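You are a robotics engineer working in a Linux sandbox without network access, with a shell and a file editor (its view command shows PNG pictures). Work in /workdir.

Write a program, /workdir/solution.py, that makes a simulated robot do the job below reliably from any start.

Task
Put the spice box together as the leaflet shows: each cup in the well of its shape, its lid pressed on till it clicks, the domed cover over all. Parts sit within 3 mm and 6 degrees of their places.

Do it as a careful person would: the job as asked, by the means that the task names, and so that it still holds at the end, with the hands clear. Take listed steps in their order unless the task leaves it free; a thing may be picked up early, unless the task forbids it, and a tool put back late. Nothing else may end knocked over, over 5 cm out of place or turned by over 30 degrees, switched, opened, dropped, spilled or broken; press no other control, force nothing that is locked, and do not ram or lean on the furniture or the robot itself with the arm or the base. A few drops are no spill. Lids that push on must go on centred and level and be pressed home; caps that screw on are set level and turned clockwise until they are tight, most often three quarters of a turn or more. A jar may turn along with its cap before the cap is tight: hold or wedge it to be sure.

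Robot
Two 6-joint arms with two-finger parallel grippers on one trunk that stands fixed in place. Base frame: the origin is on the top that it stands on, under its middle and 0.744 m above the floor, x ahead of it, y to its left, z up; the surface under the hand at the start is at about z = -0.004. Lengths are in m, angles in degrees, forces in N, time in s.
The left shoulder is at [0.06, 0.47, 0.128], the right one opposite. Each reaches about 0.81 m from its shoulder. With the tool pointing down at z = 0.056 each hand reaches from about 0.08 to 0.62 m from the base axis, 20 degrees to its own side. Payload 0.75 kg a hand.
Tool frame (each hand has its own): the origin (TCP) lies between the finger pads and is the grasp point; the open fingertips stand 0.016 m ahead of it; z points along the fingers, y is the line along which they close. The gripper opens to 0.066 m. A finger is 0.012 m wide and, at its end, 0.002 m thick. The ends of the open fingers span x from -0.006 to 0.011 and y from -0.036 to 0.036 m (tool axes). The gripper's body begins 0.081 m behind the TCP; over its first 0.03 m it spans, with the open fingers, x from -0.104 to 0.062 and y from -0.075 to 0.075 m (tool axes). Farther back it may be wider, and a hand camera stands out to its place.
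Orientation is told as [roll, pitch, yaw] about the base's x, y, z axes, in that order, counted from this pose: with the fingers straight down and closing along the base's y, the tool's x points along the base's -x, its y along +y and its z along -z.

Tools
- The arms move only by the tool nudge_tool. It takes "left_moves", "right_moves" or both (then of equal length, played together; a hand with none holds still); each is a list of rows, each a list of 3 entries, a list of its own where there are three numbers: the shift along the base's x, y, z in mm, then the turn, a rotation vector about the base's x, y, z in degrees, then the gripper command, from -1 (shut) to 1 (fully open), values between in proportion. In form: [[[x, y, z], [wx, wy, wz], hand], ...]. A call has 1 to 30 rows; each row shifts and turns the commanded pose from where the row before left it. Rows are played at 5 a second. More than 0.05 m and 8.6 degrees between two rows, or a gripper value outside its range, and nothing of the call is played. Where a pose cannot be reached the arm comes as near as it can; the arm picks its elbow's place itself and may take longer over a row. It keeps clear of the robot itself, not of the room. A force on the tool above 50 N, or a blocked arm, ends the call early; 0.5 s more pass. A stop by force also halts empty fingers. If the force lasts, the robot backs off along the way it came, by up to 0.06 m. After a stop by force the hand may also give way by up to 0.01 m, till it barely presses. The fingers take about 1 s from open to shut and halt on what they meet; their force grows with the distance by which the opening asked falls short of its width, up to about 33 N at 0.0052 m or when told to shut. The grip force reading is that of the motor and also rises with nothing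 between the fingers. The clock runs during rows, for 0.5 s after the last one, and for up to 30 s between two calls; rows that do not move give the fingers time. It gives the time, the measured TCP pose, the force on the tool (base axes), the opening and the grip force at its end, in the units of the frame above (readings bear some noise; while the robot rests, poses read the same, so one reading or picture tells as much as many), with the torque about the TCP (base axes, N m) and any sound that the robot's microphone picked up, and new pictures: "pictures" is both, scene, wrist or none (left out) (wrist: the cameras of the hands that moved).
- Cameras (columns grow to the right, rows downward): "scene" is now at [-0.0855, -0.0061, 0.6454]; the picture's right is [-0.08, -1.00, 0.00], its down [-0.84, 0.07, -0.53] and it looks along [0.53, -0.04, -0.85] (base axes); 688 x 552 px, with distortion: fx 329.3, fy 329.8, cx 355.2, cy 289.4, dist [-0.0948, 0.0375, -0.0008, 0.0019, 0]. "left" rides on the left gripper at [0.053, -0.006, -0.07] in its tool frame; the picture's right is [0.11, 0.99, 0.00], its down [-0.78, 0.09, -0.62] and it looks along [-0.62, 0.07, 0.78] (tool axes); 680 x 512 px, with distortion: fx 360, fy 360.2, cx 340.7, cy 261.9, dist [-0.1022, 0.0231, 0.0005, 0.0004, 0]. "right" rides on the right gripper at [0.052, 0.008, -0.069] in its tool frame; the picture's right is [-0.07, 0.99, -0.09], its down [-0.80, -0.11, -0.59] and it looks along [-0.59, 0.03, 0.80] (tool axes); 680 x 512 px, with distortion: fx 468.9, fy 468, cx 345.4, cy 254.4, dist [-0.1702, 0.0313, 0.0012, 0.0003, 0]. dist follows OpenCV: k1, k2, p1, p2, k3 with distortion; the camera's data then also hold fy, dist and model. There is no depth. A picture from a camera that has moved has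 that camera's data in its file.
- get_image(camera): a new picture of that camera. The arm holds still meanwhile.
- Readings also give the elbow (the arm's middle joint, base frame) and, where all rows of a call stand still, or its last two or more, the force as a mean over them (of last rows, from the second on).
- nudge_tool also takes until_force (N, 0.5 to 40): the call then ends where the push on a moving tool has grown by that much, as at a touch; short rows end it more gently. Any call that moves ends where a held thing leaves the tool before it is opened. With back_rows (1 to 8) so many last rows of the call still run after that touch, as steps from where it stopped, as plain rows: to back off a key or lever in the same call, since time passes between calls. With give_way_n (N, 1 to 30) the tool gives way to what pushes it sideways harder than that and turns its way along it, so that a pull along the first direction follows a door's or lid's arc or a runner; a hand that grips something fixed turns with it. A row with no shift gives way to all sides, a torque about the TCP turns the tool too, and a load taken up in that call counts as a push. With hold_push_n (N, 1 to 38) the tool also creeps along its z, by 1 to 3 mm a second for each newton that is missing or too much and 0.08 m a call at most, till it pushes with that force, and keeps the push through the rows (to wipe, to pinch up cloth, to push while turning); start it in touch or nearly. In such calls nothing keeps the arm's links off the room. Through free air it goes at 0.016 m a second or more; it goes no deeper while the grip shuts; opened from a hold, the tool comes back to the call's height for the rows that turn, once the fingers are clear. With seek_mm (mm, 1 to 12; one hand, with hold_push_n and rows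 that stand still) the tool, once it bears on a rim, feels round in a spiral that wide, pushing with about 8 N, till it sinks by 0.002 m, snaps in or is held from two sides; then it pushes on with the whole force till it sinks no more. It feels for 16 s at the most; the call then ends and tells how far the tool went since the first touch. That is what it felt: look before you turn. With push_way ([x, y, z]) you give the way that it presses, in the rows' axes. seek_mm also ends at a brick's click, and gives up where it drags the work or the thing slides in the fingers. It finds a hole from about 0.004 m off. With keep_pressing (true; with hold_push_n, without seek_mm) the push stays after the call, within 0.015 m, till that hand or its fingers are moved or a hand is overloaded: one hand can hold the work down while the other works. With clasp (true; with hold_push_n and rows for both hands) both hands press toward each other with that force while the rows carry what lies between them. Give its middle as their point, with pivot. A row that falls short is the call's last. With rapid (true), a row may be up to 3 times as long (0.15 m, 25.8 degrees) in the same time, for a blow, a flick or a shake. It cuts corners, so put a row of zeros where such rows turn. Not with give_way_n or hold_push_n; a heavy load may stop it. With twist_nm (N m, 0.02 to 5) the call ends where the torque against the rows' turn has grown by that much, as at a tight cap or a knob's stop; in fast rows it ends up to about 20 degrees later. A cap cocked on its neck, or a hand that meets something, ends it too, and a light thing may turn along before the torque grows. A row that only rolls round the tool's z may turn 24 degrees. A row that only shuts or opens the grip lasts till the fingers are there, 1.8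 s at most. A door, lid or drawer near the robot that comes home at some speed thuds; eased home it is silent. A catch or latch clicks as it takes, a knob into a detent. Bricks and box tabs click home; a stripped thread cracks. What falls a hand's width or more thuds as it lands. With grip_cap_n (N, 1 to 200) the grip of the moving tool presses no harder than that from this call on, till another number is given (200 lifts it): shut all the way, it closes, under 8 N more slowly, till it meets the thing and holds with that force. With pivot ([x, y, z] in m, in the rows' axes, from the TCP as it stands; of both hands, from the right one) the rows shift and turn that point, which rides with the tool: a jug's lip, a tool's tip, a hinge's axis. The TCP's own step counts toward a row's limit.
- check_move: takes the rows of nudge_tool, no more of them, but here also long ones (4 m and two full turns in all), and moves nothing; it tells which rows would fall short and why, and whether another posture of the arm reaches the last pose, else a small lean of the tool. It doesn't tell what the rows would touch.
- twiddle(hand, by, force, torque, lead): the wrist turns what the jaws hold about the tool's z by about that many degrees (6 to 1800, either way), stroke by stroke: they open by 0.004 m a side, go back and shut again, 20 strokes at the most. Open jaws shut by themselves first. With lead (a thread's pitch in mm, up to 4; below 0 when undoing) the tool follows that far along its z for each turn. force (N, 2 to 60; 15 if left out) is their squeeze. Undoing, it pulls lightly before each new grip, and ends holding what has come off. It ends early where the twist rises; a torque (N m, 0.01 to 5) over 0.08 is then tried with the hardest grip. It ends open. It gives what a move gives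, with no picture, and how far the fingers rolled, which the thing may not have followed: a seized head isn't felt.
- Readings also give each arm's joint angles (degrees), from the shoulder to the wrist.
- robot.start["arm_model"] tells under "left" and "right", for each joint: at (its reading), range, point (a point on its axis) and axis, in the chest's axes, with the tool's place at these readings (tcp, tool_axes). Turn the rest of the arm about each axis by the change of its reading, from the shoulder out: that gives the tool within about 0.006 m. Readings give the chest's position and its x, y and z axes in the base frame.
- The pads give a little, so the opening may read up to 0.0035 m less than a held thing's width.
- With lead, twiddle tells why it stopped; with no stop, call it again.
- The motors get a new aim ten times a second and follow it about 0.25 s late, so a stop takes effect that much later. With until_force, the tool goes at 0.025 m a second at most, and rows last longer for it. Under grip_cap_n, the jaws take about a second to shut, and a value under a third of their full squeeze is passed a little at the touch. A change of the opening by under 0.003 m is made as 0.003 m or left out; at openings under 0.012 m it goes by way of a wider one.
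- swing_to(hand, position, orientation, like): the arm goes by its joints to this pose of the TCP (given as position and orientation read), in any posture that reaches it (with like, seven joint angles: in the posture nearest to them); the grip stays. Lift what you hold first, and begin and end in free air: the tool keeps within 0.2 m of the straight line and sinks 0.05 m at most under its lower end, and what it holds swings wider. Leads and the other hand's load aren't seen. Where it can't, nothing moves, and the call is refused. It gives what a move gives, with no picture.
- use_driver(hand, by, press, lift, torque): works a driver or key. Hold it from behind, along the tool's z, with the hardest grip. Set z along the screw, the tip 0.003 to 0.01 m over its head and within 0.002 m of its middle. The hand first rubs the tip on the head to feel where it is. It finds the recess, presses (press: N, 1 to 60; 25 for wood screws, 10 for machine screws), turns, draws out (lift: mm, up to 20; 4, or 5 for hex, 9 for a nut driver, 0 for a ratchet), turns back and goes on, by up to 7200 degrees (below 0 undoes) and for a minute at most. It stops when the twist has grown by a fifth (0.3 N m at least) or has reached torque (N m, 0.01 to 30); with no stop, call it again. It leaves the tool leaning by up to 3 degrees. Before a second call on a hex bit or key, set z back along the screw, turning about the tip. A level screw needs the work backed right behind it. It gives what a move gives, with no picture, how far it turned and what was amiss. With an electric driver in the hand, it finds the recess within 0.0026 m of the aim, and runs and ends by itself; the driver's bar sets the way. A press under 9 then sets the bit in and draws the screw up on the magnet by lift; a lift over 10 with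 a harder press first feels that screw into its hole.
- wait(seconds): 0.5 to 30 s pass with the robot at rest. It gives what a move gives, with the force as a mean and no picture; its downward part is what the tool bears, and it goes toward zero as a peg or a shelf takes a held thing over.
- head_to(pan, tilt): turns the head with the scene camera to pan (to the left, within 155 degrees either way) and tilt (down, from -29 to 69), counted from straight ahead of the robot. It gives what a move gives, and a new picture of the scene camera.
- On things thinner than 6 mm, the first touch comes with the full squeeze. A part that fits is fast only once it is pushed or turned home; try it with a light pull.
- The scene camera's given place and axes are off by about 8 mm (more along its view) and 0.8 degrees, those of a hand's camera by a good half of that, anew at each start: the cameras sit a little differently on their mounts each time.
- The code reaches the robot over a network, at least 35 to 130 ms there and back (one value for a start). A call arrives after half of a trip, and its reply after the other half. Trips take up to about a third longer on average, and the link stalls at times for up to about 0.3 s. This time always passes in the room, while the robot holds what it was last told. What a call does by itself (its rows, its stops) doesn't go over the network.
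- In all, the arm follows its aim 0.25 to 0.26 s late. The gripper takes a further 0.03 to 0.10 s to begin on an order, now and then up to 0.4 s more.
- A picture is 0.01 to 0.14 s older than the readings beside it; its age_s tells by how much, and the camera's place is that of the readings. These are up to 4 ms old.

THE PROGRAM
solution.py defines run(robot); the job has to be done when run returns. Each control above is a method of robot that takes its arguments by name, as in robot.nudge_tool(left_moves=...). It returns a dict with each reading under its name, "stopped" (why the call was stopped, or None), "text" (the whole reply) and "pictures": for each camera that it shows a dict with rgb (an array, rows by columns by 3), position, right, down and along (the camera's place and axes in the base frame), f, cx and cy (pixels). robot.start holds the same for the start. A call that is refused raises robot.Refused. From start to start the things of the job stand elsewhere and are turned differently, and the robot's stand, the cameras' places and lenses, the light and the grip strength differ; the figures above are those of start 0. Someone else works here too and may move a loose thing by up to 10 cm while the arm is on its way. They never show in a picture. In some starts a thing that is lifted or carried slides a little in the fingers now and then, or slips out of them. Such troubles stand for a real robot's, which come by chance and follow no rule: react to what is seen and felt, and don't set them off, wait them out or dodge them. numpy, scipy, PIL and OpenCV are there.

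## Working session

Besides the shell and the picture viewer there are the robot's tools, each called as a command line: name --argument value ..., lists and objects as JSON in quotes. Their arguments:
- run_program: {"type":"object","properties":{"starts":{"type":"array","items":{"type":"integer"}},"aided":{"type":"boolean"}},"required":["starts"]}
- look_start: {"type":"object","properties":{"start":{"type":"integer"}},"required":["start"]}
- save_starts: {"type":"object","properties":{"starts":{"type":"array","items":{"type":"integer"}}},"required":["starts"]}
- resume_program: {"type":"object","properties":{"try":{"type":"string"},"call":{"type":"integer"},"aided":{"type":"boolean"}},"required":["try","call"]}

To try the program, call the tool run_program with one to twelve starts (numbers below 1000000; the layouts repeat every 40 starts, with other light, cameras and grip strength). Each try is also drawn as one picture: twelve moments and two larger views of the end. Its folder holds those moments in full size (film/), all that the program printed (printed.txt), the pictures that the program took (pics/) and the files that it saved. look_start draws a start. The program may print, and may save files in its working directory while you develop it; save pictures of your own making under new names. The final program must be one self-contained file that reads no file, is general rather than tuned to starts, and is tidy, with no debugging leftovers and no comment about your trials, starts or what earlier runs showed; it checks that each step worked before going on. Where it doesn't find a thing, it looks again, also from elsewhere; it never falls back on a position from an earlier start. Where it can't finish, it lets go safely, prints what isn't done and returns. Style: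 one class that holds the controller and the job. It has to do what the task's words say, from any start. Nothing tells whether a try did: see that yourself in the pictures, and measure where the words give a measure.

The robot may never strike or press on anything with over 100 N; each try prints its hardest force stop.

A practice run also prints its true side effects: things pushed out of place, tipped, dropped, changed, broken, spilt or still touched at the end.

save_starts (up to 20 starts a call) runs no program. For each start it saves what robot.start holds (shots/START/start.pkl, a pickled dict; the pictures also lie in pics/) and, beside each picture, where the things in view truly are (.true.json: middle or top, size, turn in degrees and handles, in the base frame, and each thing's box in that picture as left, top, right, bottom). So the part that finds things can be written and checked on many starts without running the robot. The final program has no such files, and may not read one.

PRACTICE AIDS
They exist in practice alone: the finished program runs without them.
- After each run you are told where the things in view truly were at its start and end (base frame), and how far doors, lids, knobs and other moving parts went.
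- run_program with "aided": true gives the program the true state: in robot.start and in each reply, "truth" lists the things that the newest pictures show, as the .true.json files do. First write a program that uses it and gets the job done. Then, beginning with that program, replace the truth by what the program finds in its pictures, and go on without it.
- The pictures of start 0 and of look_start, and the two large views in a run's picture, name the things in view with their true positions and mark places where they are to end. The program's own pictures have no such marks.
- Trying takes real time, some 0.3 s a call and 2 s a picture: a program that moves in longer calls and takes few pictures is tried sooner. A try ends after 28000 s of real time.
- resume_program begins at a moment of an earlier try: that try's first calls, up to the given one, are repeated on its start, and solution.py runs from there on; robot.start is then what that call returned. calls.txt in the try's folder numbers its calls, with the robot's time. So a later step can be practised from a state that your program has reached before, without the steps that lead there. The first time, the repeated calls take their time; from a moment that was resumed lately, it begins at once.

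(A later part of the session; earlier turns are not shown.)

```bash
cd /workdir && cat src/5_see.py src/6_find.py
```

```text
    # ---- Seeing

    def picture(self, arm=None):
        """A new picture of an arm's camera, or of the scene camera."""
        name = arm.side if arm else "scene"
        data = self.robot.get_image(camera=name)["pictures"][name]
        view = SimpleNamespace(
            arm=arm, told=self.camera_pose(data), distortion=np.array(data["dist"], float),
            focal=np.array([data["f"], data["fy"]]), centre=np.array([data["cx"], data["cy"]]),
            image=cv2.GaussianBlur(data["rgb"].astype(np.float32), (0, 0), .7))
        if arm:
            view.joints, view.opening = self.joints(arm) - arm.offsets, self.opening(arm)
            view.told = inv(self.read_pose(arm)) @ view.told
        self.place_camera(view)
        for holder in self.arms:
            if holder.held:
                holder.held.pose = self.tool(holder) @ holder.in_hand
        return view

    def place_camera(self, view):
        arm = view.arm
        if arm:
            view.tool = forward(arm.shoulder, view.joints + arm.offsets)
            view.pose = view.tool @ view.told @ arm.mount_error
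        else:
            view.pose = view.told @ self.head_error

    def screens(self, view, part, frame):
        """The solids that may hide a part which lies at frame: (pose, scale, solid) each."""
        found = []
        if view.arm:
            for sign in (1, -1):
                finger = pose((0, sign * view.opening / 2, 0)) @ np.diag([1, sign, 1, 1])
                found.append((view.tool @ finger, 1., FINGER))
        for other in self.parts:
            if other is not part and other.pose is not None:
                place = frame @ other.on_base if other.seated and part is self.base else other.pose
                if norm(place[:2, 3] - frame[:2, 3]) < 200:
                    found += [(place, self.scale, body) for body in other.solids]
        return found

    def model_edges(self, view, part, frame):
        """The edge points of a part that a view shows, their tangents and their kinds."""
        placed, eye = frame @ np.diag([self.scale] * 3 + [1]), view.pose[:3, 3]
        pieces = []
        for body in part.outlined:
            points, tangents = silhouette(body.points, to_pixels(view, apply(placed, body.points)),
                                          1. + np.ptp(body.points[:, 0]) / 40)
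            plain = points[:, 2] < (HEIGHTS["cup"] - 4 if part.mouths else math.inf)
            pieces.append((points[plain], tangents[plain], PLAIN))
        for loop, kind in part.loops:
            step = np.roll(loop, -1, 0) - loop
            pieces += [(loop + share * step, unit(step), kind)
                       for share in ((.25, .75) if kind in (FACE, RIM) else (.5,))]
        points, tangents = (np.vstack([piece[k] for piece in pieces]) for k in (0, 1))
        kinds = np.concatenate([np.full(len(piece[0]), piece[2]) for piece in pieces])
        world, own_eye = apply(placed, points), apply(inv(placed), eye)
        shown = ~np.any([hidden(points, own_eye, body.planes, -.3) for body in part.solids], 0)
        for mouth in part.mouths:
            shown |= hidden(points, own_eye, mouth.planes, 0) | (kinds == RIM)
        pixels = to_pixels(view, world)
        shown &= ((pixels > 6) & (pixels < np.array(view.image.shape[1::-1]) - 7)).all(1)
        for place, scale, body in self.screens(view, part, frame):
            back = inv(place)
            shown &= ~hidden(apply(back, world) / scale, apply(back, eye) / scale, body.planes, .6)
        return points[shown], tangents[shown], kinds[shown]

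    def project_edges(self, view, frame, points, tangents):
        """The pixels of edge points, and the normals there (outward for a loop seen from above)."""
        pixels = to_pixels(view, apply(frame, points * self.scale))
        along = unit(to_pixels(view, apply(frame, (points + .1 * tangents) * self.scale)) - pixels)
        return pixels, np.c_[-along[:, 1], along[:, 0]]

    @staticmethod
    def nearest_edges(view, pixels, normals, kinds, reach, bead):
        """How far along each normal the likeliest edge lies, and whether there is one.

        reach is how far off an edge is likely to be and bead how wide a rim looks, in pixels.
        """
        steps = np.arange(-2.5 * reach - 6, 2.5 * reach + 6.1, .5)
        line = pixels[:, None] + steps[:, None] * normals[:, None]
        aside = np.c_[normals[:, 1], -normals[:, 0]][:, None]
        colour = sum(sample(view.image, line + k * aside) for k in (-1.5, 0, 1.5)) / 3
        change = (colour[:, 4:] - colour[:, :-4]) / (colour.mean((1, 2), keepdims=True) + 100)
        size, rise, kinds = norm(change, axis=2), change.mean(2), kinds[:, None]
        pair = sum(np.roll(.2 * np.tanh((3 * size + 3 * sign * rise)), sign * round(max(bead, 2.5)), 1)
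                   for sign in (1, -1))
        strength = np.select([kinds == HOLE, kinds == RIM], [1.5 * change[..., 1], .75 * pair], size)
        before, here, after = strength[:, :-2], strength[:, 1:-1], strength[:, 2:]
        steps = steps[3:-3]
        peak = (here > before) & (here >= after) & (here > .045) & (abs(steps) < 2.5 * reach + 1.1)
        merit = peak * np.minimum(here, .3) * np.exp(-.5 * (steps / (reach + .5)) ** 2)
        merit[(kinds == FACE) & (change[:, 1:-1, 0] > -.04)] *= .3
        best = np.arange(len(pixels)), merit.argmax(1)
        bend = np.minimum(before[best] - 2 * here[best] + after[best], -1e-6)
        fine = np.clip(.25 * (before[best] - after[best]) / bend, -.5, .5)
        bloom = np.clip(1.5 * rise * (kinds != RIM), -.4, .4)  # bright spills into dark
        return steps[best[1]] + fine + bloom[:, 1:-1][best], merit[best] > 0

    def fit(self, view, part, guess, spread, reach=5.):
        """Pull a part's model onto a picture's edges. spread: the guess's doubt in its own axes.

        The result's quality is the share of the model's visible edges that the picture has.
        """
        middle = pose((0, 0, HEIGHTS[part.kind] * .8))

        def moved(change):
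            return guess @ middle @ pose(change[:3], change[3:]) @ inv(middle)

        bead = WALL * view.focal[0] / norm((guess @ middle - view.pose)[:3, 3])
        change, prior = np.zeros(6), np.diag(1 / np.array(spread, float) ** 2)
        for width in np.r_[np.geomspace(reach, 1., 7), 1., 1.]:
            frame = moved(change)
            points, tangents, kinds = self.model_edges(view, part, frame)
            if len(points) < 12:
                return SimpleNamespace(part=part, pose=guess, quality=0., count=0)
            pixels, normals = self.project_edges(view, frame, points, tangents)
            miss, found = self.nearest_edges(view, pixels, normals, kinds, width, bead)
            slopes = np.array([
                ((to_pixels(view, apply(moved(change + step), points * self.scale)) - pixels)
                 * normals).sum(1) for step in np.eye(6) * .01]) / .01
            update = np.zeros(6)
            for _ in range(3):
                weighted = slopes * found / (width ** 2 + 2 * (miss - update @ slopes) ** 2)
                update = np.linalg.solve(weighted @ slopes.T + prior, weighted @ miss - prior @ change)
            change += update
        good = found & (abs(miss - update @ slopes) < 1.3)
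        return SimpleNamespace(part=part, view=view, pose=moved(change), quality=good.mean(),
                               count=good.sum(), points=points[good], normals=normals[good],
                               pixels=(pixels + miss[:, None] * normals)[good])

    def search(self, view, part, guess, radius, swing=0.):
        """The best match of a part's edges among shifts and turns in the plane it stands on."""
        step = 2. if part.shape else 3.
        zoom = view.focal[0] / norm(guess[:3, 3] - view.pose[:3, 3])
        dx, dy = (cv2.Sobel(view.image, -1, *order, scale=.25)
                  / (view.image.mean(2, keepdims=True) + 100) for order in ((1, 0), (0, 1)))
        energy = (dx * dx + dy * dy).sum(2, keepdims=True) + .1 ** 2
        field = np.dstack([(dx * dx - dy * dy).sum(2), 2 * (dx * dy).sum(2)]) / energy
        field = cv2.GaussianBlur(field, (0, 0), max(.7, .6 * step * zoom))
        line = np.arange(-(radius // step), radius // step + 1) * step
        shifts = np.array([(x, y, 0) for x in line for y in line if math.hypot(x, y) <= radius])
        turns = np.linspace(-swing, swing, 1 + 2 * int(swing / (6 if part.shape else 3)))
        best, best_score = guess, -1.
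        for angle in turns if len(turns) > 1 else [0]:
            frame = guess @ pose(turn=(0, 0, angle))
            points, tangents, _ = self.model_edges(view, part, frame)
            if len(points) < 12:
                continue
            x, y = self.project_edges(view, frame, points, tangents)[1].T
            pixels = to_pixels(view, apply(frame, points * self.scale + shifts[:, None]))
            scores = (sample(field, pixels) * np.c_[x * x - y * y, 2 * x * y]).sum(2).mean(1)
            if scores.max() > best_score:
                best, best_score = frame @ pose(shifts[scores.argmax()]), scores.max()
        return best

    def adjust(self, fits):
        """Calibrate joints, cameras, the parts' size and the table's height on fits of the base.

        Returns each fit's remaining error in pixels.
        """
        spread = np.r_[np.tile([1.5, 1., 1., 3., 3., 3., 6., 6., 6., .4, .4, .4, 2., 2., 2.], 2),
                       8., 8., 12., .8, .8, .8, .04, 8.]

        def misses(values):
            known = values[:38] * spread
            for arm, own in zip(self.arms, known[:30].reshape(2, 15)):
                arm.offsets, arm.mount_error = own[:6], pose(own[6:9], own[9:12])
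                arm.shoulder = SHOULDERS[arm.side] + own[12:]
            self.head_error = pose(known[30:33], known[33:36])
            self.scale, self.table = 1 + known[36], known[37] - 4
            self.base.pose = pose((*values[38:40], self.table), (0, 0, values[40]))
            found = []
            for fit in fits:
                self.place_camera(fit.view)
                pixels = to_pixels(fit.view, apply(self.base.pose, fit.points * self.scale))
                found.append(((pixels - fit.pixels) * fit.normals).sum(1))
            return found

        first = np.r_[np.zeros(38), fits[0].pose[:2, 3], yaw_of(fits[0].pose)]
        solved = least_squares(lambda values: np.r_[np.concatenate(misses(values)) / 4, values[:38]],
                               first, max_nfev=12)
        return [np.sqrt(np.mean(miss ** 2)) for miss in misses(solved.x)]

    # ---- Finding things

    @staticmethod
    def warmth(view):
        """Positive on brass and copper, negative on the blue table, near zero on grey."""
        return (view.image[..., 0] - view.image[..., 2]) / (view.image.sum(2) + 20)

    @staticmethod
    def patches(mask):
        """The pixels of each connected patch of a mask, largest first."""
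        _, labels, stats, _ = cv2.connectedComponentsWithStats(mask.astype(np.uint8))
        order = 1 + np.argsort(-stats[1:, cv2.CC_STAT_AREA])
        return [np.argwhere(labels == k)[:, ::-1] for k in order if stats[k, cv2.CC_STAT_AREA] > 14]

    @staticmethod
    def hull_mask(view, pixels):
        mask = np.zeros(view.image.shape[:2], np.uint8)
        return cv2.fillConvexPoly(mask, cv2.convexHull(pixels.astype(np.int32)), 1) > 0

    def find_table(self):
        """Find the table's outline and the leaflet that leans back on it."""
        view = self.picture()
        warmth = self.warmth(view)
        middle = np.mgrid[80:350:10, -300:300:10, 0:1].reshape(3, -1).T
        blue = np.percentile(sample(warmth, to_pixels(view, middle)[None]), 40)
        whiteness = view.image.min(2)
        self.grey = np.median(warmth[(whiteness > np.percentile(whiteness, 97))])
        self.blue = .6 * blue + .4 * self.grey
        cloth = cv2.morphologyEx((warmth < self.blue).astype(np.uint8), cv2.MORPH_OPEN, np.ones((5, 5)))
        pixels = self.patches(cloth)[0]
        on_table = self.hull_mask(view, pixels)
        rim = cv2.approxPolyDP(cv2.convexHull(pixels.astype(np.int32)), 5, True)[:, 0]
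        self.table_edges = ConvexHull(to_plane(view, rim, self.table)[:, :2]).equations
        paper = on_table & (abs(warmth - self.grey) < .04)
        paper &= whiteness > .78 * np.percentile(whiteness[paper], 99)
        pixels = self.patches(cv2.morphologyEx(paper.astype(np.uint8), cv2.MORPH_CLOSE,
                                               np.ones((5, 5))))[0]
        rim = cv2.approxPolyDP(cv2.convexHull(pixels.astype(np.int32)), 2, True)[:, 0]
        corners = to_plane(view, rim, self.table)
        sides = np.roll(corners, -1, 0) - corners
        front = np.argmax(sides[:, 1])
        yaw = math.degrees(math.atan2(-sides[front, 0], sides[front, 1]))
        face = pose(corners[front], (0, 0, yaw)) @ pose((-8, 0, 0), (0, 19, 0))
        on_face = to_plane(view, rim, face[:3, 0] @ face[:3, 3], face[:3, 0])
        across = apply(inv(face), on_face)[:, 1]
        self.leaflet = SimpleNamespace(pose=face @ pose((0, (across.max() + across.min()) / 2, 0)),
                                       half=np.ptp(across) / 2 + 10)

    def brass_patches(self, view):
        """The pixels of each brass or copper patch on the table that is no known part."""
        known = np.zeros(view.image.shape[:2], np.uint8)
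        for part in self.parts:
            if part.pose is not None and not (part.seated and self.base.pose is None):
                points = apply(part.pose, np.vstack([body.points for body in part.solids]) * self.scale)
                if apply(inv(view.pose), points)[:, 2].min() > 30:
                    known |= self.hull_mask(view, to_pixels(view, points))
        brass = (self.warmth(view) > self.grey + .07) & (cv2.dilate(known, np.ones((9, 9))) == 0)
        pixels = np.argwhere(brass)[:, ::-1]
        if len(pixels):
            points = to_plane(view, pixels, self.table + 15)
            face = self.leaflet.pose
            crossing = apply(inv(face), to_plane(view, pixels, face[:3, 0] @ face[:3, 3], face[:3, 0]))
            printed = (apply(inv(face), points)[:, 0] > 0) & (abs(crossing[:, 1]) < self.leaflet.half)
            brass[brass] = ~printed & self.on_table(points, 12)
        return self.patches(brass)

    def on_table(self, points, margin):
        return (points[:, :2] @ self.table_edges[:, :2].T + self.table_edges[:, 2]).max(1) < -margin

    def watch(self, view):
        """Forget the place of each standing part where a scene picture shows bare table."""
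        bare = (self.warmth(view) < self.blue).astype(np.float32)
        for part in self.parts:
            if part.pose is not None and not part.seated and not self.holder(part):
                points = part.solids[0].points
                inner = (points + points.mean(0)) / 2 if part.shape else points * (.8, .8, 1)
                pixels = to_pixels(view, apply(part.pose, inner * self.scale))
                if sample(bare, pixels[None]).mean() > (.7 if part.shape else .2):
                    part.pose = None

    def scan(self):
        """Find the base and the cover in the scene, and list the other patches as strays."""
        view = self.picture()
        self.watch(view)
        for part, swing in ((self.base, 180), (self.cover, 0)):
            if part.pose is None:
                fits = []
                for pixels in self.brass_patches(view):
                    points = to_plane(view, pixels, self.table + .45 * HEIGHTS[part.kind])[:, :2]
                    if np.ptp(points, axis=0).min() > 90:
                        guess = self.search(view, part, pose((*points.mean(0), self.table)), 36, swing)
                        fits.append(self.fit(view, part, guess, (9, 9, 4, .5, .5, 5), 2.))
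                best = max(fits, key=lambda fit: fit.quality, default=None)
                if best and best.quality > (.7 if swing else .5):
                    self.set_pose(part, pose((*best.pose[:2, 3], self.table), (0, 0, yaw_of(best.pose))))
                    self.base_is_rough |= part is self.base
        self.strays = [to_plane(view, pixels, self.table + 15).mean(0)
                       for pixels in self.brass_patches(view)]
        return view

    def set_pose(self, part, frame):
        """Note where a part stands; what is seated goes along with the base."""
        part.pose = upright(frame)
        for other in self.parts:
            if other.seated and part is self.base:
                other.pose = part.pose @ other.on_base

    def calibration_views(self, arm):
        """Fits of the base from postures that differ as much as the room allows."""
        top = apply(self.base.pose, np.array([0, 0, HEIGHTS["base"]]))
        tools = [tool for _, tool in self.viewpoints(arm, top, (185, 250), (0, -18, 15, -36, 28))]
        if len(tools) < 6:
            raise Trouble(f"the {arm.side} hand has no view of the base")
        postures = np.array([inverse(arm.shoulder, tool) for tool in tools])
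        chosen = [0]
        while len(chosen) < min(9, len(tools)):
            apart = norm((postures[:, None] - postures[chosen]) * (2, 2, 2, 2, 2, .6), axis=2)
            chosen.append(apart.min(1).argmax())
        fits = []
        for index in sorted(chosen, key=lambda index: postures[index, 5]):
            self.travel(arm, tools[index])
            view = self.picture(arm)
            guess = self.search(view, self.base, self.base.pose, 42, 6)
            fit = self.fit(view, self.base, guess, (20, 20, 15, 6, 6, 6), 10.)
            if fit.quality > .8 and fit.count > 90:
                fits.append(fit)
        return fits

    def calibrate(self):
        """Learn how arms and cameras differ from their readings, with the base as the gauge."""
        for _ in range(4):
            self.base.pose = self.cover.pose = None
            view = self.scan()
            if self.base.pose is None:
                continue
            fits = [self.fit(view, self.base, self.base.pose, (9, 9, 9, 1, 1, 5), 2.)]
            for arm in self.arms:
                fits += self.calibration_views(arm)
                self.park(arm)
            again = self.fit(self.picture(), self.base, fits[0].pose, (9, 9, 1, .2, .2, 5), 2.)
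            if again.quality > .7 and norm((again.pose - fits[0].pose)[:2, 3]) < 2 and len(fits) > 12:
                errors = self.adjust(fits)
                self.adjust([fit for fit, error in zip(fits, errors) if error < 3 * np.median(errors)])
                self.cover.pose, self.base_is_rough = None, False
                return
        raise Trouble("the base cannot be measured")

    def look_at(self, point, distances, choice=0):
        """A picture of a point by the free hand that gets there most easily."""
        options = [(effort, arm, tool) for arm in self.arms if not arm.held
                   for effort, tool in self.viewpoints(arm, point, distances, (-10, 5, -25, 20))]
        if not options:
            return None
        options.sort(key=lambda option: option[0])
        _, arm, tool = options[min(choice, len(options) - 1)]
        self.travel(arm, tool)
        return self.picture(arm)

    def identify(self, view, spot):
        """Tell which of the missing cups and lids stands near a spot."""
        fits = []
        for part in self.parts:
            if part.shape and part.pose is None:
                guess = self.search(view, part, pose((*spot[:2], self.table)), 24,
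                                    part.repeat / 2 if part.repeat > 15 else 0)
                fits.append(self.fit(view, part, guess, (4, 4, 1.5, .5, .5, 6), 4.))
        best = max(fits, key=lambda fit: fit.quality * (fit.count > 70), default=None)
        if best and best.quality > .75 and best.count > 70:
            self.set_pose(best.part, best.pose)

    def find_missing(self):
        """Look for all parts whose place is not known, again and from elsewhere if need be."""
        def missing():
            return any(part.pose is None for part in self.parts)

        for attempt in range(4):
            if not missing():
                break
            for arm in self.arms:
                self.park(arm)
            self.scan()
            for spot in sorted(self.strays, key=lambda spot: spot[1]):
                view = missing() and self.look_at(spot, (165, 220), 5 * attempt)
                if view:
                    self.identify(view, spot)
        if not missing():
            self.strays = []
        if self.base_is_rough and self.base.pose is not None:
            view = self.look_at(self.base.pose[:3, 3], (200, 250))
            self.track(view, self.base, 24)
            self.base_is_rough = False

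    def track(self, view, part, radius):
        """Measure a standing part anew, which must be within a radius of where it was."""
        guess = self.search(view, part, part.pose, radius) if radius > 3 else part.pose
        fit = self.fit(view, part, guess, (radius / 3, radius / 3, .7, .2, .2, 3 if part.repeat > 15 else .1))
        if fit.quality < .6 or fit.count < 30:
            part.pose = None
            raise Trouble(f"the {part.name} is not where it was")
        self.set_pose(part, fit.pose)

    def track_held(self, view):
        """Measure how a part sits in the fingers, also after it has slid."""
        arm, part = view.arm, view.arm.held
        spread = (2, 2, 2, 4, 4, 5 if part.repeat > 15 else .1)
        best = self.fit(view, part, part.pose, spread, 8.)
        if best.quality < .72:
            pinch = view.tool @ pose(PINCH)
            for aside, down, tilt in itertools.product((0, -4, 4), (0, 4, 8), (0, -15, 15)):
                guess = pinch @ pose((aside, 0, down), (0, tilt, 0)) @ inv(pinch) @ part.pose
                best = max(best, self.fit(view, part, guess, 2 * np.array(spread), 14.),
                           key=lambda fit: fit.quality)
        if best.quality < .55:
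            raise Trouble(f"the {part.name} does not show in the fingers")
        part.pose, arm.in_hand = best.pose, inv(view.tool) @ best.pose
```

```bash
cd /workdir && cat src/7_choose.py src/8_job.py; cat dev/wrap.py; cat dev/trace.txt
```

```text
    # ---- Choosing how to carry a part

    def seat_of(self, part):
        if part.kind == "cup":
            return self.base.pose @ well_pose(part.shape, self.scale)
        if part.kind == "lid":
            return raised(self.cups[part.shape].pose, (HEIGHTS["cup"] - PLUG) * self.scale)
        return raised(self.base.pose, BASE_PROFILE[-1][1] * self.scale)

    def width_of(self, part, grasp):
        """How wide a part is between the fingers; a grasp is a tool pose in the part's frame."""
        return np.ptp(part.solids[-1].points[:, :2] @ unit(grasp[:2, 1])) * self.scale

    def efforts(self, arm, part, frame, grasps):
        """The effort of each grasp on a part at frame, for each of the TURNS about the part."""
        posts = self.posts(skip=[part])
        opening = self.width_of(part, grasps[0]) + GAPE
        table = np.empty((len(grasps), len(TURNS)))
        for row, column in np.ndindex(table.shape):
            tool = frame @ spin(TURNS[column]) @ grasps[row]
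            effort = self.effort(arm, raised(tool, HANDLING[part.kind].hover), posts, posts, opening)
            if effort < math.inf:
                effort = max(effort, self.effort(arm, tool, posts, posts, opening))
            table[row, column] = effort
        return table

    def free_spots(self, part):
        """Places to set a part down: those near to both shoulders, and some near to the part."""
        radius = np.ptp(part.solids[0].points[:, 0]) / 2 + 22
        grid = np.mgrid[90:520:25, -400:401:25].reshape(2, -1).T
        posts = self.posts(skip=[part])
        spots = [spot for spot in grid[self.on_table(grid, radius + 20)]
                 if self.room(np.array([[*spot, self.table, radius]]), posts) > 0]
        shared = sorted(spots, key=lambda spot: max(norm(spot - arm.shoulder[:2]) for arm in self.arms))
        near = sorted(spots, key=lambda spot: norm(spot - part.pose[:2, 3]))
        return [pose((*spot, self.table)) for spot in shared[:8] + shared[8:32:4] + near[:9:3]]

    def plan(self, part):
        """The easiest arm, grasp and goal for a part: its seat, or a spot to take it anew from."""
        def combined(first, second):
            """Efforts of taking and putting, for each turn of the part in between."""
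            return first + np.array([np.roll(second, -k, 1) for k in range(len(TURNS))])

        def ways(frame, afterwards, final):
            for arm, own, taking in starts:
                total = combined(taking, self.efforts(arm, part, frame, own)) + afterwards[:, None, None]
                turn, row, column = np.unravel_index(total.argmin(), total.shape)
                yield SimpleNamespace(effort=total.min(), arm=arm, grasp=spin(TURNS[column]) @ own[row],
                                      goal=frame @ spin(TURNS[turn]), final=final)

        grasps = [tool_at((0, 0, HANDLING[part.kind].grip * self.scale), 0, lean) for lean in LEANS]
        step = SHAPES[part.shape].grip_step if part.kind == "cup" else 15
        widths = np.array([self.width_of(part, spin(turn)) for turn in TURNS])
        style = (LEANS[:, None] / 12) ** 2 + np.where(TURNS % step, math.inf, (widths - min(widths)) / 5)
        holder, seat = self.holder(part), self.seat_of(part)
        if holder:
            starts = [(holder, [inv(holder.in_hand)], np.where(TURNS, math.inf, 0)[None])]
        else:
            starts = [(arm, grasps, style + self.efforts(arm, part, part.pose, grasps))
                      for arm in self.arms]
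        fitting = np.where(TURNS % part.repeat, math.inf, 0)
        options = list(ways(seat, fitting, True))
        if min(way.effort for way in options) > RELAY_EFFORT:
            endings = [(combined(style, self.efforts(arm, part, seat, grasps))
                        + fitting[:, None, None]).min(0) for arm in self.arms]
            for spot in self.free_spots(part):
                rest = np.min([combined(ending, self.efforts(arm, part, spot, grasps))
                               for arm, ending in zip(self.arms, endings)], (0, 2, 3))
                options += ways(spot, rest + RELAY_EFFORT, False)
        best = min(options, key=lambda way: way.effort)
        if best.effort == math.inf:
            raise Trouble(f"the {part.name} cannot be brought to its place")
        return best

    # ---- Handling a part

    def take(self, arm, part, grasp):
        hover = HANDLING[part.kind].hover
        width = self.width_of(part, grasp)
        self.travel(arm, raised(part.pose @ grasp, hover) @ pose((10, 0, 0)))
        self.set_grip(arm, width + GAPE)
        self.track(self.picture(arm), part, 12)
        self.settle(arm, raised(part.pose @ grasp, 25), 2., 4.)
        self.track(self.picture(arm), part, 6)
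        self.settle(arm, part.pose @ grasp, 1., 1.2)
        self.set_grip(arm, 0)
        if not -5 < self.opening(arm) - width < 3:
            part.pose = None
            raise Trouble(f"the fingers missed the {part.name}")
        arm.held, arm.in_hand = part, inv(self.tool(arm)) @ part.pose
        self.track_held(self.picture(arm))
        self.slide(arm, raised(self.tool(arm), 25))

    def bring_over(self, arm, goal, height, sideways, upward):
        self.settle(arm, raised(goal, height) @ inv(arm.in_hand), sideways, upward)

    def height_over(self, arm, goal):
        return (self.tool(arm) @ arm.in_hand)[2, 3] - goal[2, 3]

    def press(self, arm, goal, height, push, radius=0.):
        """Lower the held part to a height over a goal and press, circling by a radius.

        Returns the sounds heard.
        """
        tool = raised(goal, height) @ inv(arm.in_hand)
        path = self.line(arm, self.tool(arm), tool, 1.5)
        shifts = [(0, 0, 0)] * 2 + (list(ring(radius, 0)[::6]) if radius else []) + [(0, 0, 0)] * 2
        pushes = [arm.push] * len(path) + [(arm.push + push) / 2] + [push] * (len(shifts) - 1)
        path += [inverse(arm.shoulder, pose(shift) @ tool) for shift in shifts]
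        return self.follow(arm, path, pushes)

    def work_in(self, arm, goal):
        """Feel for the opening under the held part, then press the part home."""
        part = arm.held
        entry = HANDLING[part.kind].entry * self.scale
        heard = ""
        for radius in (0, 1.2, 2, 2.8, 3.6, 4.4):
            heard += self.press(arm, goal, entry - 1.5, 5., radius)
            if self.height_over(arm, goal) < entry - 1.5:
                break
        else:
            if part.kind != "lid":
                return False
        for push in (10, 15, 20, 25, 30, 35):
            height = self.height_over(arm, goal)
            heard += self.press(arm, goal, max(0, height - 2), push)
            if "click" in heard or (part.kind != "lid" and height - .4 < self.height_over(arm, goal) < 2):
                return True
        return False

    def let_go(self, arm):
        part = arm.held
        self.follow(arm, [self.joints(arm)])
        self.set_grip(arm, self.opening(arm) + GAPE)
        arm.held = None
        self.slide(arm, raised(self.tool(arm), 25), 5.)
        self.slide(arm, raised(self.tool(arm), HANDLING[part.kind].hover - 25) @ pose((10, 0, 0)))

    def set_down(self, arm, goal):
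        part = arm.held
        self.travel(arm, raised(goal, 30) @ inv(arm.in_hand))
        self.track_held(self.picture(arm))
        self.bring_over(arm, goal, 6, 3., 3.)
        self.press(arm, goal, 0, 3.)
        part.pose = goal
        self.let_go(arm)
        self.track(self.picture(arm), part, 12)

    def put_in(self, arm, goal):
        part = arm.held
        _, hover, entry = HANDLING[part.kind]
        entry *= self.scale
        on_base = inv(self.base.pose) @ goal
        self.travel(arm, raised(goal, hover) @ inv(arm.in_hand))
        for height in (hover - 4, hover - 8) if part is self.cover else (entry + 10, entry + 6):
            view = self.picture(arm)
            self.track_held(view)
            if part is not self.cover:
                self.track(view, self.base, 3)
            goal = self.base.pose @ on_base
            self.bring_over(arm, goal, height, 1.2, 3.)
        for _ in range(2):
            self.bring_over(arm, goal, entry + 4, .8, 2.)
            if self.work_in(arm, goal):
                break
            self.bring_over(arm, goal, entry + 7, 3., 3.)
            self.track_held(self.picture(arm))
        else:
            raise Trouble(f"the {part.name} does not go in")
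        part.pose = goal
        self.let_go(arm)
        self.check_seated(arm, part, on_base)

    def check_seated(self, arm, part, on_base):
        self.set_grip(arm, OPEN)
        view = self.picture(arm)
        if part is not self.cover:
            self.track(view, self.base, 6)
        fit = self.fit(view, part, self.base.pose @ on_base, (2, 2, 2, 3, 3, 4 if part.repeat > 15 else .1))
        off = inv(self.base.pose @ on_base) @ fit.pose
        self.note('  seated', part.name, fit.quality, off[:3, 3], turn_of(off))
        if fit.quality < .6 or norm(off[:3, 3]) > 3 or norm(turn_of(off)) > 6:
            raise Trouble(f"the {part.name} does not sit in its place")
        part.seated, part.on_base = True, on_base @ pose((*off[:2, 3], 0), (0, 0, yaw_of(off)))
        self.set_pose(self.base, self.base.pose)

    def recover(self):
        """After trouble: give up what is not held fast, and lift the hands clear."""
        for arm in self.arms:
            part = arm.held
            if part and self.opening(arm) < 6:
                part.pose = arm.held = None
            if not arm.held and arm.grip < 0:
                self.set_grip(arm, self.opening(arm) + GAPE)
            tool = self.tool(arm)
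            rise = self.table + (170 if arm.held is self.cover else 125) - tool[2, 3]
            if rise > 0:
                path = self.line(arm, tool, raised(tool, rise), 12.)
                self.follow(arm, np.clip(path, JOINT_MIN, JOINT_MAX))
            self.synchronise(arm)

    # ---- The job

    def advance(self, part):
        """Bring a part one step on: to its seat, or to where it can be taken anew."""
        self.watch(self.picture())
        self.find_missing()
        for needed in (self.base, part):
            if needed.pose is None:
                raise Trouble(f"the {needed.name} is not to be found")
        way = self.plan(part)
        if not way.arm.held:
            self.take(way.arm, part, way.grasp)
        (self.put_in if way.final else self.set_down)(way.arm, way.goal)

    def run(self):
        self.fold_arms()
        self.robot.head_to(pan=0, tilt=60)
        self.find_table()
        self.calibrate()
        self.find_table()
        for part in self.parts[1:]:
            for _ in range(4):
                try:
                    self.advance(part)
                except Trouble as trouble:
                    print(trouble)
                    self.recover()
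                if part.seated:
                    break
            else:
                break
        for arm in self.arms:
            self.park(arm)
        print("not done:", [part.name for part in self.parts[1:] if not part.seated])


def run(robot):
    SpiceBoxJob(robot).run()


# ======== development wrapper ========
import pickle, copy, sys, traceback, time
np.set_printoptions(suppress=True, linewidth=220, precision=1)
def tname(p): return {'base':'spice box base','cover':'domed cover','cup':f'{p.shape} spice cup','lid':f'{p.shape} copper lid'}[p.kind]
def short(T): return '%s%s'%(T[:3,3],turn_of(T))
class Proxy:
    def __init__(s,r):
        s.r=r;s.start=r.start;s.Refused=r.Refused;s.n=0;s.T={};s.t=0;s.f=open('notes.txt','w');s.take(r.start);s.calls=[]
    def note(s,*a): print('%d %.0fs'%(s.n,s.t),*a,file=s.f,flush=True)
    def take(s,o):
        for t in o.get('truth',[]): s.T[t['name']]=dict(t,n=s.n)
        s.t=o.get('t',s.t)
    def __getattr__(s,name):
        def call(**k):
            s.n+=1;o=getattr(s.r,name)(**k);s.take(o)
            x=[l for l in o['text'].split('\n') if not l.startswith(('left_','right_','chest','head','t:','taken','stops so far')) and 'allow a turn' not in l]
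            if x: s.note('  TEXT',x)
            s.calls.append((s.n,name,k,{a:b for a,b in o.items() if a not in('pictures','truth','text')}))
            return o
        return call
class Dev(SpiceBoxJob):
    def __init__(s,r): super().__init__(r);s.views=[];s.fits=[];s.note=r.note
    def state(s):
        return dict(parts={p.name:(None if p.pose is None else p.pose.copy(),p.on_base if p.seated else None) for p in s.parts},arms=[(a.offsets,a.mount_error,a.shoulder,a.held and a.held.name,a.in_hand,a.mount) for a in s.arms],glob=(s.head_error,s.scale,s.table),truth=dict(s.robot.T),extra=(s.leaflet,s.table_edges,list(s.strays),s.grey,s.blue))
    def picture(s,arm=None):
        v=super().picture(arm);v.n=s.robot.n
        s.views.append(({k:(a.side if k=='arm' and a else a) for k,a in vars(v).items() if k!='image'},s.state(),sys._getframe(1).f_code.co_name));return v
    def fit(s,view,part,guess,spread,reach=5.):
        f=super().fit(view,part,guess,spread,reach);who=sys._getframe(1).f_code.co_name
        s.fits.append((view.n,part.name,guess,spread,reach,f.pose,f.quality,f.count,who,s.state()['parts']));return f
    def settle(s,arm,goal,*a,**k):
        n=s.robot.n;r=super().settle(arm,goal,*a,**k);T=s.tool(arm)
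        s.note('  settle',s.robot.n-n,apply(T,PINCH)-apply(goal,PINCH),turn_of(T@inv(goal)));return r
    def press(s,arm,goal,h,push,*a):
        r=super().press(arm,goal,h,push,*a);D=s.tool(arm)@arm.in_hand
        s.note('  press',push,*a,D[:3,3]-goal[:3,3],turn_of(D@inv(goal)),'F',np.array(s.reading[arm.side+'_contact_force']));return r
    def track(s,view,part,radius):
        old=part.pose
        try: super().track(view,part,radius)
        finally: f=s.fits[-1];s.note('  track',part.name,'q%.2f/%d'%f[6:8],f[5][:3,3]-old[:3,3],turn_of(f[5]@inv(old)),'z%.1f'%(f[5][2,3]-s.table))
    def track_held(s,view):
        old=view.arm.held.pose;n=len(s.fits)
        try: super().track_held(view)
        finally:
            f=max(s.fits[n:],key=lambda f:f[6]);p=view.arm.held;s.note('  held',len(s.fits)-n,'q%.2f/%d'%f[6:8],f[5][:3,3]-old[:3,3],turn_of(f[5]@inv(old)),'pinch',apply(view.arm.in_hand,np.array([0,0,HANDLING[p.kind].grip*s.scale])),'w%.1f'%s.opening(view.arm))
    def plan(s,part):
        t=time.time();w=super().plan(part);s.note('PLAN',part.name,w.arm.side,'e%.1f'%w.effort,'lean%.0f'%np.degrees(np.arcsin(-w.grasp[2,0])),'final' if w.final else 'RELAY',part.pose[:2,3],w.goal[:2,3],'%.1fs'%(time.time()-t));return w
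    def adjust(s,fits):
        e=super().adjust(fits);s.note('adjust',np.array(e),'scale %.3f table %.1f'%(s.scale,s.table));return e
def traced(name):
    def show(a):
        if isinstance(a,SimpleNamespace): return getattr(a,'name',None) or getattr(a,'side',None) or ('q%.2f/%d %s'%(a.quality,a.count,short(a.pose)) if hasattr(a,'quality') else '.')
        if isinstance(a,np.ndarray): return short(a) if a.shape==(4,4) else str(a)
        if isinstance(a,(tuple,list)): return '('+' '.join(show(b) for b in a[:6])+')'
        return '%.1f'%a if isinstance(a,float) else str(a)[:30]
    def f(s,*a,**k):
        s.note(name,*map(show,a))
        try: r=getattr(SpiceBoxJob,name)(s,*a,**k)
        except Trouble as e: s.note('  !!',name,e);raise
        if r is not None: s.note('  ->',name,show(r))
        return r
    if hasattr(SpiceBoxJob,name): setattr(Dev,name,f)
for _n in TRACE.split(): traced(_n)
def run(robot):
    r=Proxy(robot);job=Dev(r);t0=time.time()
    try: job.run();extra(job)
    except Exception: traceback.print_exc(file=sys.stdout)
    finally:
        pickle.dump((job.views,job.fits,r.calls,job.state()),open('log.pkl','wb'));r.note('real',round(time.time()-t0))
take put_in set_down recover let_go
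```

```bash
cd /workdir && cat dev/off.py dev/show.py dev/g8.py dev/mont.py; ls runs | tail -8; grep -v -E "settle|let_go|take |put_in [lr]|recover|adjust" runs/012_start9/notes.txt | sed -E 's/ +/ /g' | head -70
```

```text
"""offline helpers"""
import glob,sys,pickle,time
src=''.join(open(f).read() for f in sorted(glob.glob('/workdir/src/[0-8]_*.py')))
open('/tmp/sol_off.py','w').write(src);exec(compile(src,'/tmp/sol_off.py','exec'))
from mont import mont
np.set_printoptions(suppress=True,linewidth=200,precision=2)
def load(run):
    L=pickle.load(open(f'/workdir/runs/{run}/log.pkl','rb'))
    for l in L:
        for p in l[2]['pictures'].values():
            if 'png' in p: p['rgb']=cv2.imdecode(p.pop('png'),1)
    return L
class Fake:
    def __init__(s,start): s.start=start
    def get_image(s,camera): return s.o
def views(job,L):
    T={}
    for i,l in enumerate(L):
        o=l[2]
        for t in o.get('truth',[]): T[t['name']]=pose([t['centre'][0]*1000,t['centre'][1]*1000,t['foot_top_z'][0]*1000],[0,0,t['yaw']])
        job.reading={**job.reading,**o}
        if l[0].startswith('start'): continue
        for c in o['pictures']:
            job.robot.o=o
            yield i,l[0],job.picture({'left':job.arms[0],'right':job.arms[1],'scene':None}[c]),T
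def bead(v,T): return 1.2*v.focal[0]/norm(apply(T,np.array([0,0,27.]))-v.pose[:3,3])
def overlay(job,view,fits,crop=None,zoom=3,rot=False):
    im=np.clip(view.image,0,255).astype(np.uint8)
    E=[]
    for part,frame in fits:
        P,Tn,D=job.model_edges(view,part,frame)
        if len(P)==0: continue
        u,n=job.project_edges(view,frame,P,Tn);m,f=job.nearest_edges(view,u,n,D,1.,bead(view,frame));E+=[(a,bool(b)) for a,b in zip(u,f&(abs(m)<1.3))]
    U=np.array([e[0] for e in E]) if E else np.array([[0,0],[680,512.]])
    c=(U.min(0)+U.max(0))/2;h=np.ptp(U,axis=0).max()/2*1.15+8;S=crop or 460;z=S/2/h
    im=cv2.warpAffine(im,np.array([[z,0,S/2-z*c[0]],[0,z,S/2-z*c[1]]]),(S,S),flags=cv2.INTER_CUBIC)
    for u,g in E: cv2.circle(im,tuple(np.round(((u-c)*z+S/2)*16).astype(int)),20,(0,255,0) if g else (255,0,255),-1,cv2.LINE_AA,4)
    return im[::-1,::-1].copy() if rot else im
def label(im,t): cv2.putText(im,t,(3,14),0,.45,(0,0,0),3);cv2.putText(im,t,(3,14),0,.45,(255,255,0),1);return im
def setcal(job,s):
    c=pickle.load(open('/workdir/dev/cal2.pkl','rb'))[s]
    for a,(o,m,sh) in zip(job.arms,c[0]): a.offsets,a.mount_error,a.shoulder=o,m,sh
    job.head_error,job.scale,job.table,job.base.pose=c[1:]
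def profile(job,items,rr,zz,shape=None,res=.25,zoom=6):
    """items: (view, pose). returns picture of blue share and edge energy over (r,z)"""
    R,Z=np.meshgrid(np.arange(*rr,res),np.arange(zz[1],zz[0],-res));blue=R*0.;en=R*0.;cnt=R*0+1e-6
    for v,T in items:
        im=v.image;w=(im[...,2]-im[...,0])/(im.sum(2)+20);bl=(w>.02).astype(np.float32)
        gx,gy=cv2.Sobel(im,-1,1,0,scale=.125),cv2.Sobel(im,-1,0,1,scale=.125)
        if shape: o=outline(shape,0);d=outline(shape,0,1.)-o
        else: d=ring(1,0);o=d*0
        for k in range(48):
            P=o[k]+R[...,None]*d[k]+Z[...,None]*[0,0,1];P2=o[k-1]+R[...,None]*d[k-1]+Z[...,None]*[0,0,1]
            u=to_pixels(v,apply(T,P*job.scale));t=unit(to_pixels(v,apply(T,P2*job.scale))-u)
            ok=((u>2)&(u<[678,510])).all(2)
            g=norm(sample(gx,u)*t[...,1:]-sample(gy,u)*t[...,:1],axis=2)
            blue+=ok*sample(bl,u);en+=ok*g/(g+25);cnt+=ok
    out=[]
    for a in (np.sqrt(blue/cnt),en/cnt):
        a=(a-a.min())/np.ptp(a);im=cv2.resize(cv2.applyColorMap((a*255).astype(np.uint8),cv2.COLORMAP_TURBO)[...,::-1],None,fx=zoom,fy=zoom,interpolation=cv2.INTER_NEAREST)
        st=2 if res<.3 else 5
        for r in range(int(np.ceil(rr[0]/st))*st,int(rr[1]),st):
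            x=int((r-rr[0])/res*zoom+zoom/2);im[::3,x]=255;cv2.putText(im,str(r),(x+1,10),0,.35,(255,255,255))
        for z in range(int(zz[0]//st)*st+st,int(zz[1]),st):
            y=int((zz[1]-z)/res*zoom+zoom/2);im[y,::3]=255;cv2.putText(im,str(z),(1,y-1),0,.35,(255,255,255))
        out.append(im)
    return out
def tname(p): return {'base':'spice box base','cover':'domed cover','cup':f'{p.shape} spice cup','lid':f'{p.shape} copper lid'}[p.kind]
class Run:
    def __init__(s,run):
        s.dir=glob.glob(f'/workdir/runs/{run}')[0];V,s.fits,s.calls,s.end=pickle.load(open(s.dir+'/log.pkl','rb'));s.V={v[0]['n']:v for v in V}
        F=sorted([f for f in glob.glob(s.dir+'/pics/*.png') if '/000_' not in f],key=lambda f:int(f.split('/')[-1].split('_')[0]));N=[c[0] for c in s.calls if c[1] in('get_image','head_to')];s.F=dict(zip(N,F[len(F)-len(N):]));assert len(F)>=len(N),(len(F),len(N))
        s.job=SpiceBoxJob(Fake(pickle.load(open('/workdir/shots/0/start.pkl','rb'))));s.P={p.name:p for p in s.job.parts}
    def restore(s,st):
        j=s.job
        for n,(T,se) in st['parts'].items(): s.P[n].pose,s.P[n].seated=T,se is not None and se is not False;s.P[n].on_base=se
        for a,b in zip(j.arms,st['arms']): a.offsets,a.mount_error,a.shoulder,h,a.in_hand,a.mount=b;a.held=h and s.P[h]
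        j.head_error,j.scale,j.table=st['glob'];j.leaflet,j.table_edges,j.strays,j.grey,j.blue=(*st['extra'],0,0)[:5];s.truth=st['truth']
    def view(s,n):
        d,st,who=s.V[n];s.restore(st);v=SimpleNamespace(**d);c=v.arm or 'scene';v.who=who
        v.arm=v.arm and s.job.arms[v.arm=='right']
        v.rgb=cv2.imread(s.F[n])[...,::-1]
        v.image=cv2.GaussianBlur(v.rgb.astype(np.float32),(0,0),.7);return v
    def each(s,name=None,who=None):
        for n,pn,guess,spread,reach,T,q,c,w,parts in s.fits:
            if (name is None or name in pn) and (who is None or w in who.split()):
                v=s.view(n)
                for k,(P,se) in parts.items(): s.P[k].pose,s.P[k].seated=P,se is not None and se is not False;s.P[k].on_base=se
                yield SimpleNamespace(view=v,part=s.P[pn],guess=guess,spread=spread,reach=reach,pose=T,quality=q,count=c,who=w,n=n)
"""show.py run n1 n2 ... : pictures with the best fit of each part"""
from off import *
R=Run(sys.argv[1]);job=R.job;ims=[];N=[int(a) for a in sys.argv[2:] if a.isdigit()];crop='c' in sys.argv
for n in N:
    best={}
    for f in R.fits:
        if f[0]==n and f[6]>=best.get(f[1],(0,)*7)[6]: best[f[1]]=f
    v=R.view(n);im=v.rgb.copy();t='%d %s'%(n,v.who)
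    if len(best)>3: best=dict([max(best.items(),key=lambda e:e[1][6])])
    for name,f in best.items():
        for k,(P,se) in f[9].items(): R.P[k].pose,R.P[k].seated,R.P[k].on_base=P,se is not None,se
        P,Tn,D=job.model_edges(v,R.P[name],f[5]);t+=' %s %.2f'%(name,f[6])
        if crop: ims.append(label(overlay(job,v,[(R.P[name],f[5])],480,rot=bool(v.arm)),'%d %s %.2f'%(n,name,f[6])))
        if len(P):
            u,nn=job.project_edges(v,f[5],P,Tn);m,fo=job.nearest_edges(v,u,nn,D,1.,bead(v,f[5]))
            for a,g in zip(u,fo&(abs(m)<1.3)): cv2.circle(im,tuple(np.round(a*16).astype(int)),14,(0,255,0) if g else (255,0,255),-1,cv2.LINE_AA,4)
    if not crop: ims.append(label(im[::-1,::-1].copy() if v.arm else cv2.resize(im,(680,512)),t))
mont(ims,min(len(ims),4 if crop else 3 if len(ims)!=4 else 2))
from off import *
np.set_printoptions(precision=1)
ims=[]
for run in ('012_start1','012_start6','012_start9'):
  R=Run(run);job=R.job;seen=set()
  for f in R.each('cup',who='track_held check_seated'):
    if f.n in seen: continue
    seen.add(f.n);g=job.fit(f.view,f.part,f.guess,f.spread,f.reach)
    if f.who=='track_held': D=inv(f.view.tool)@g.pose;print(run[4:],f.n,f.part.shape[:2],'%.2f>%.2f'%(f.quality,g.quality),apply(D,np.array([0,0,25*job.scale])),turn_of(DOWN@D@spin(-round(yaw_of(DOWN@D)/15)*15)))
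    else: D=inv(f.guess)@g.pose;print(run[4:],f.n,'SEAT','%.2f>%.2f'%(f.quality,g.quality),D[:3,3],turn_of(D))
    if f.who!='track_held' or f.n in(155,219,129,147): ims.append(label(overlay(job,f.view,[(f.part,g.pose)],320,rot=True),'%d %.2f'%(f.n,g.quality)))
mont(ims,6)
import sys
from PIL import Image, ImageDraw
def mont(files,cols=3,out='/tmp/m.png',scale=1,rot=False):
    ims=[Image.open(f).convert('RGB') if isinstance(f,str) else Image.fromarray(f) for f in files]
    w=int(max(i.size[0] for i in ims)*scale);h=int(max(i.size[1] for i in ims)*scale)
    W=Image.new('RGB',(w*cols,h*((len(ims)+cols-1)//cols)))
    for k,i in enumerate(ims):
        i=i.resize((int(i.size[0]*scale),int(i.size[1]*scale)),Image.LANCZOS)
        if rot: i=i.rotate(180)
        if isinstance(files[k],str): ImageDraw.Draw(i).text((3,3),'/'.join(files[k].split('/')[-3:]),fill=(255,255,0))
        W.paste(i,(w*(k%cols),h*(k//cols)))
    W.save(out)
if __name__=='__main__':
    mont(sys.argv[3:],int(sys.argv[1]),scale=float(sys.argv[2]))
008_start1
008_start6
009_start1
010_start1
011_start1
012_start1
012_start6
012_start9
71 144s PLAN square cup left e0.1 lean-0 final [239.2 284. ] [257.2 60.8] 0.2s
74 149s track square cup q0.93/190 [-0.1 -0.1 0.6] [ 0.1 -0. 0.2] z0.8
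76 151s track square cup q0.88/179 [ 0.2 -0.1 -0.2] [ 0. -0. -0.1] z0.6
80 155s held 1 q0.88/132 [ 0.2 -0.4 0.1] [-0.1 0. -0.6] pinch [4.4 0.3 9.5] w32.9
83 160s held 1 q0.87/131 [0.1 0.2 0.1] [-0.1 0. 0.1] pinch [4.5 0.5 9.4] w32.9
83 160s track base q0.98/93 [ 0.6 -0.3 0.3] [ 0.1 -0.2 -0.2] z0.3
87 164s held 1 q0.91/137 [-0.1 -0.3 -0.2] [-0.2 0. -0.2] pinch [4.4 0.3 9.5] w32.9
87 164s track base q0.96/82 [-0.1 -0.1 0. ] [ 0.1 -0.2 0.1] z0.3
90 169s press 5.0 0 [-0.5 0.5 7.4] [0.1 0. 0.1] F [ 1.3 -2.6 6.2]
91 171s press 10 [-0.7 0.3 2.3] [ 0. -0.1 -0.1] F [ 2. -3.9 10.7]
92 173s press 15 [-0.7 0.4 0.2] [-0. 0.2 -0.2] F [-3.8 5.3 16.3]
93 175s press 20 [-0.8 0.4 0.2] [ 0. 0.1 -0.1] F [-1. 2.2 19.5]
99 182s track base q1.00/125 [-0.3 -0.1 -0.1] [ 0.1 -0.3 0.3] z0.2
99 182s seated square cup 0.7678571428571429 [ 0.4 -2.6 -2.4] [-2.6 0. -0.4]
99 182s !! put_in the square cup does not sit in its place
103 186s PLAN square cup left e0.1 lean-0 final [257.6 60.3] [257.3 60.4] 0.3s
106 189s track square cup q0.66/115 [-0.6 0.5 0.3] [ 0. -0. -0.3] z5.5
108 191s track square cup q0.76/131 [ 0.3 -0.2 -0.4] [-0. -0.1 0.2] z5.2
113 197s held 1 q0.87/103 [ 0.2 -0.5 -0.1] [-0.2 -0.4 0. ] pinch [3.9 0.3 9.4] w32.9
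116 200s held 1 q0.89/134 [-0.2 0.6 0.1] [0.4 0.5 0.2] pinch [4.3 0.5 9.3] w32.9
116 200s track base q0.99/98 [-1.3 3.2 0. ] [ 0.1 -0.2 0.5] z0.2
118 202s held 1 q0.90/136 [-0.2 -0.5 -0.2] [-0.2 0.3 -0.4] pinch [4. 0.2 9.5] w32.9
118 202s track base q0.95/84 [-0. 0. 0.2] [ 0.1 -0.2 0.2] z0.4
123 209s press 5.0 0 [-0.6 0.2 7.5] [ 0.1 -0. -0.3] F [ 1.7 -1.4 6.2]
124 211s press 10 [-0.6 0.1 4.2] [-0.1 -0.1 -0.1] F [ 0.5 -3.7 9.1]
125 213s press 15 [-0.3 -0.2 -0.2] [ 0.1 0.2 -0. ] F [-3.4 6.2 12.1]
126 215s press 20 [-0.3 -0.2 -0.2] [-0.4 -0.1 0.1] F [ 4.3 -10.5 9.2]
132 222s track base q0.98/123 [-0.5 0.6 -0.5] [ 0.2 -0.2 0.3] z-0.1
132 222s seated square cup 0.627906976744186 [ 2.1 -0. -0.3] [-0.2 -4.6 2.1]
133 222s PLAN round cup left e0.1 lean-0 final [187.5 209.1] [227.6 121.9] 0.2s
136 227s track round cup q0.90/174 [-0.2 0.3 0.2] [ 0.1 -0.1 -0. ] z0.2
138 229s track round cup q0.91/175 [ 0.3 -0.1 0.1] [ 0.2 -0.2 0. ] z0.2
142 234s held 1 q0.91/143 [ 0.2 -0.4 -0.2] [ 0.2 -0.6 -0. ] pinch [ 4. 0.6 10.2] w38.0
145 238s held 1 q0.92/141 [-0.6 -0. -0.6] [-0. 0.3 -0. ] pinch [ 4.3 0.2 10.8] w38.0
145 238s track base q0.95/109 [-0.7 0.2 -0.8] [ 0.1 -0.1 -0.1] z-0.8
147 240s held 1 q0.76/119 [ 0.3 -0.2 -0.8] [ 0.1 0.4 -0. ] pinch [ 3.8 0.5 11.6] w38.0
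147 240s track base q0.85/100 [ 0.6 -0.3 0.7] [ 0. -0.1 0.1] z-0.2
151 246s press 5.0 0 [-0.2 0. 7.9] [-0.1 0.1 0.2] F [ 0.6 -1.7 8.1]
152 248s press 10 [0.1 0.1 3.8] [-0.1 -0. 0. ] F [-1. 1.5 10.2]
153 250s press 15 [-0.3 0. -0. ] [-0.1 -0.1 0.2] F [-0.1 1.7 14.7]
154 252s press 20 [-0.2 -0.1 -1.3] [0.1 0. 0.1] F [-1.2 3.5 17.5]
155 254s press 25 [-0.4 -0. -1.4] [-0.2 -0.1 -0. ] F [ 5. -10.2 12.3]
161 261s track base q0.85/151 [-0.2 0.3 0. ] [-0. -0.2 0. ] z-0.2
161 261s seated round cup 0.5974025974025974 [ 0.8 -0.2 -2.7] [ 1.5 -1. 0. ]
161 261s !! put_in the round cup does not sit in its place
165 264s PLAN round cup left e0.1 lean-0 final [227.7 121.8] [227.4 122.1] 0.2s
168 268s track round cup q0.53/82 [-0.1 0. -2.1] [ 0.1 -0. -0. ] z2.6
187 281s real 212
```

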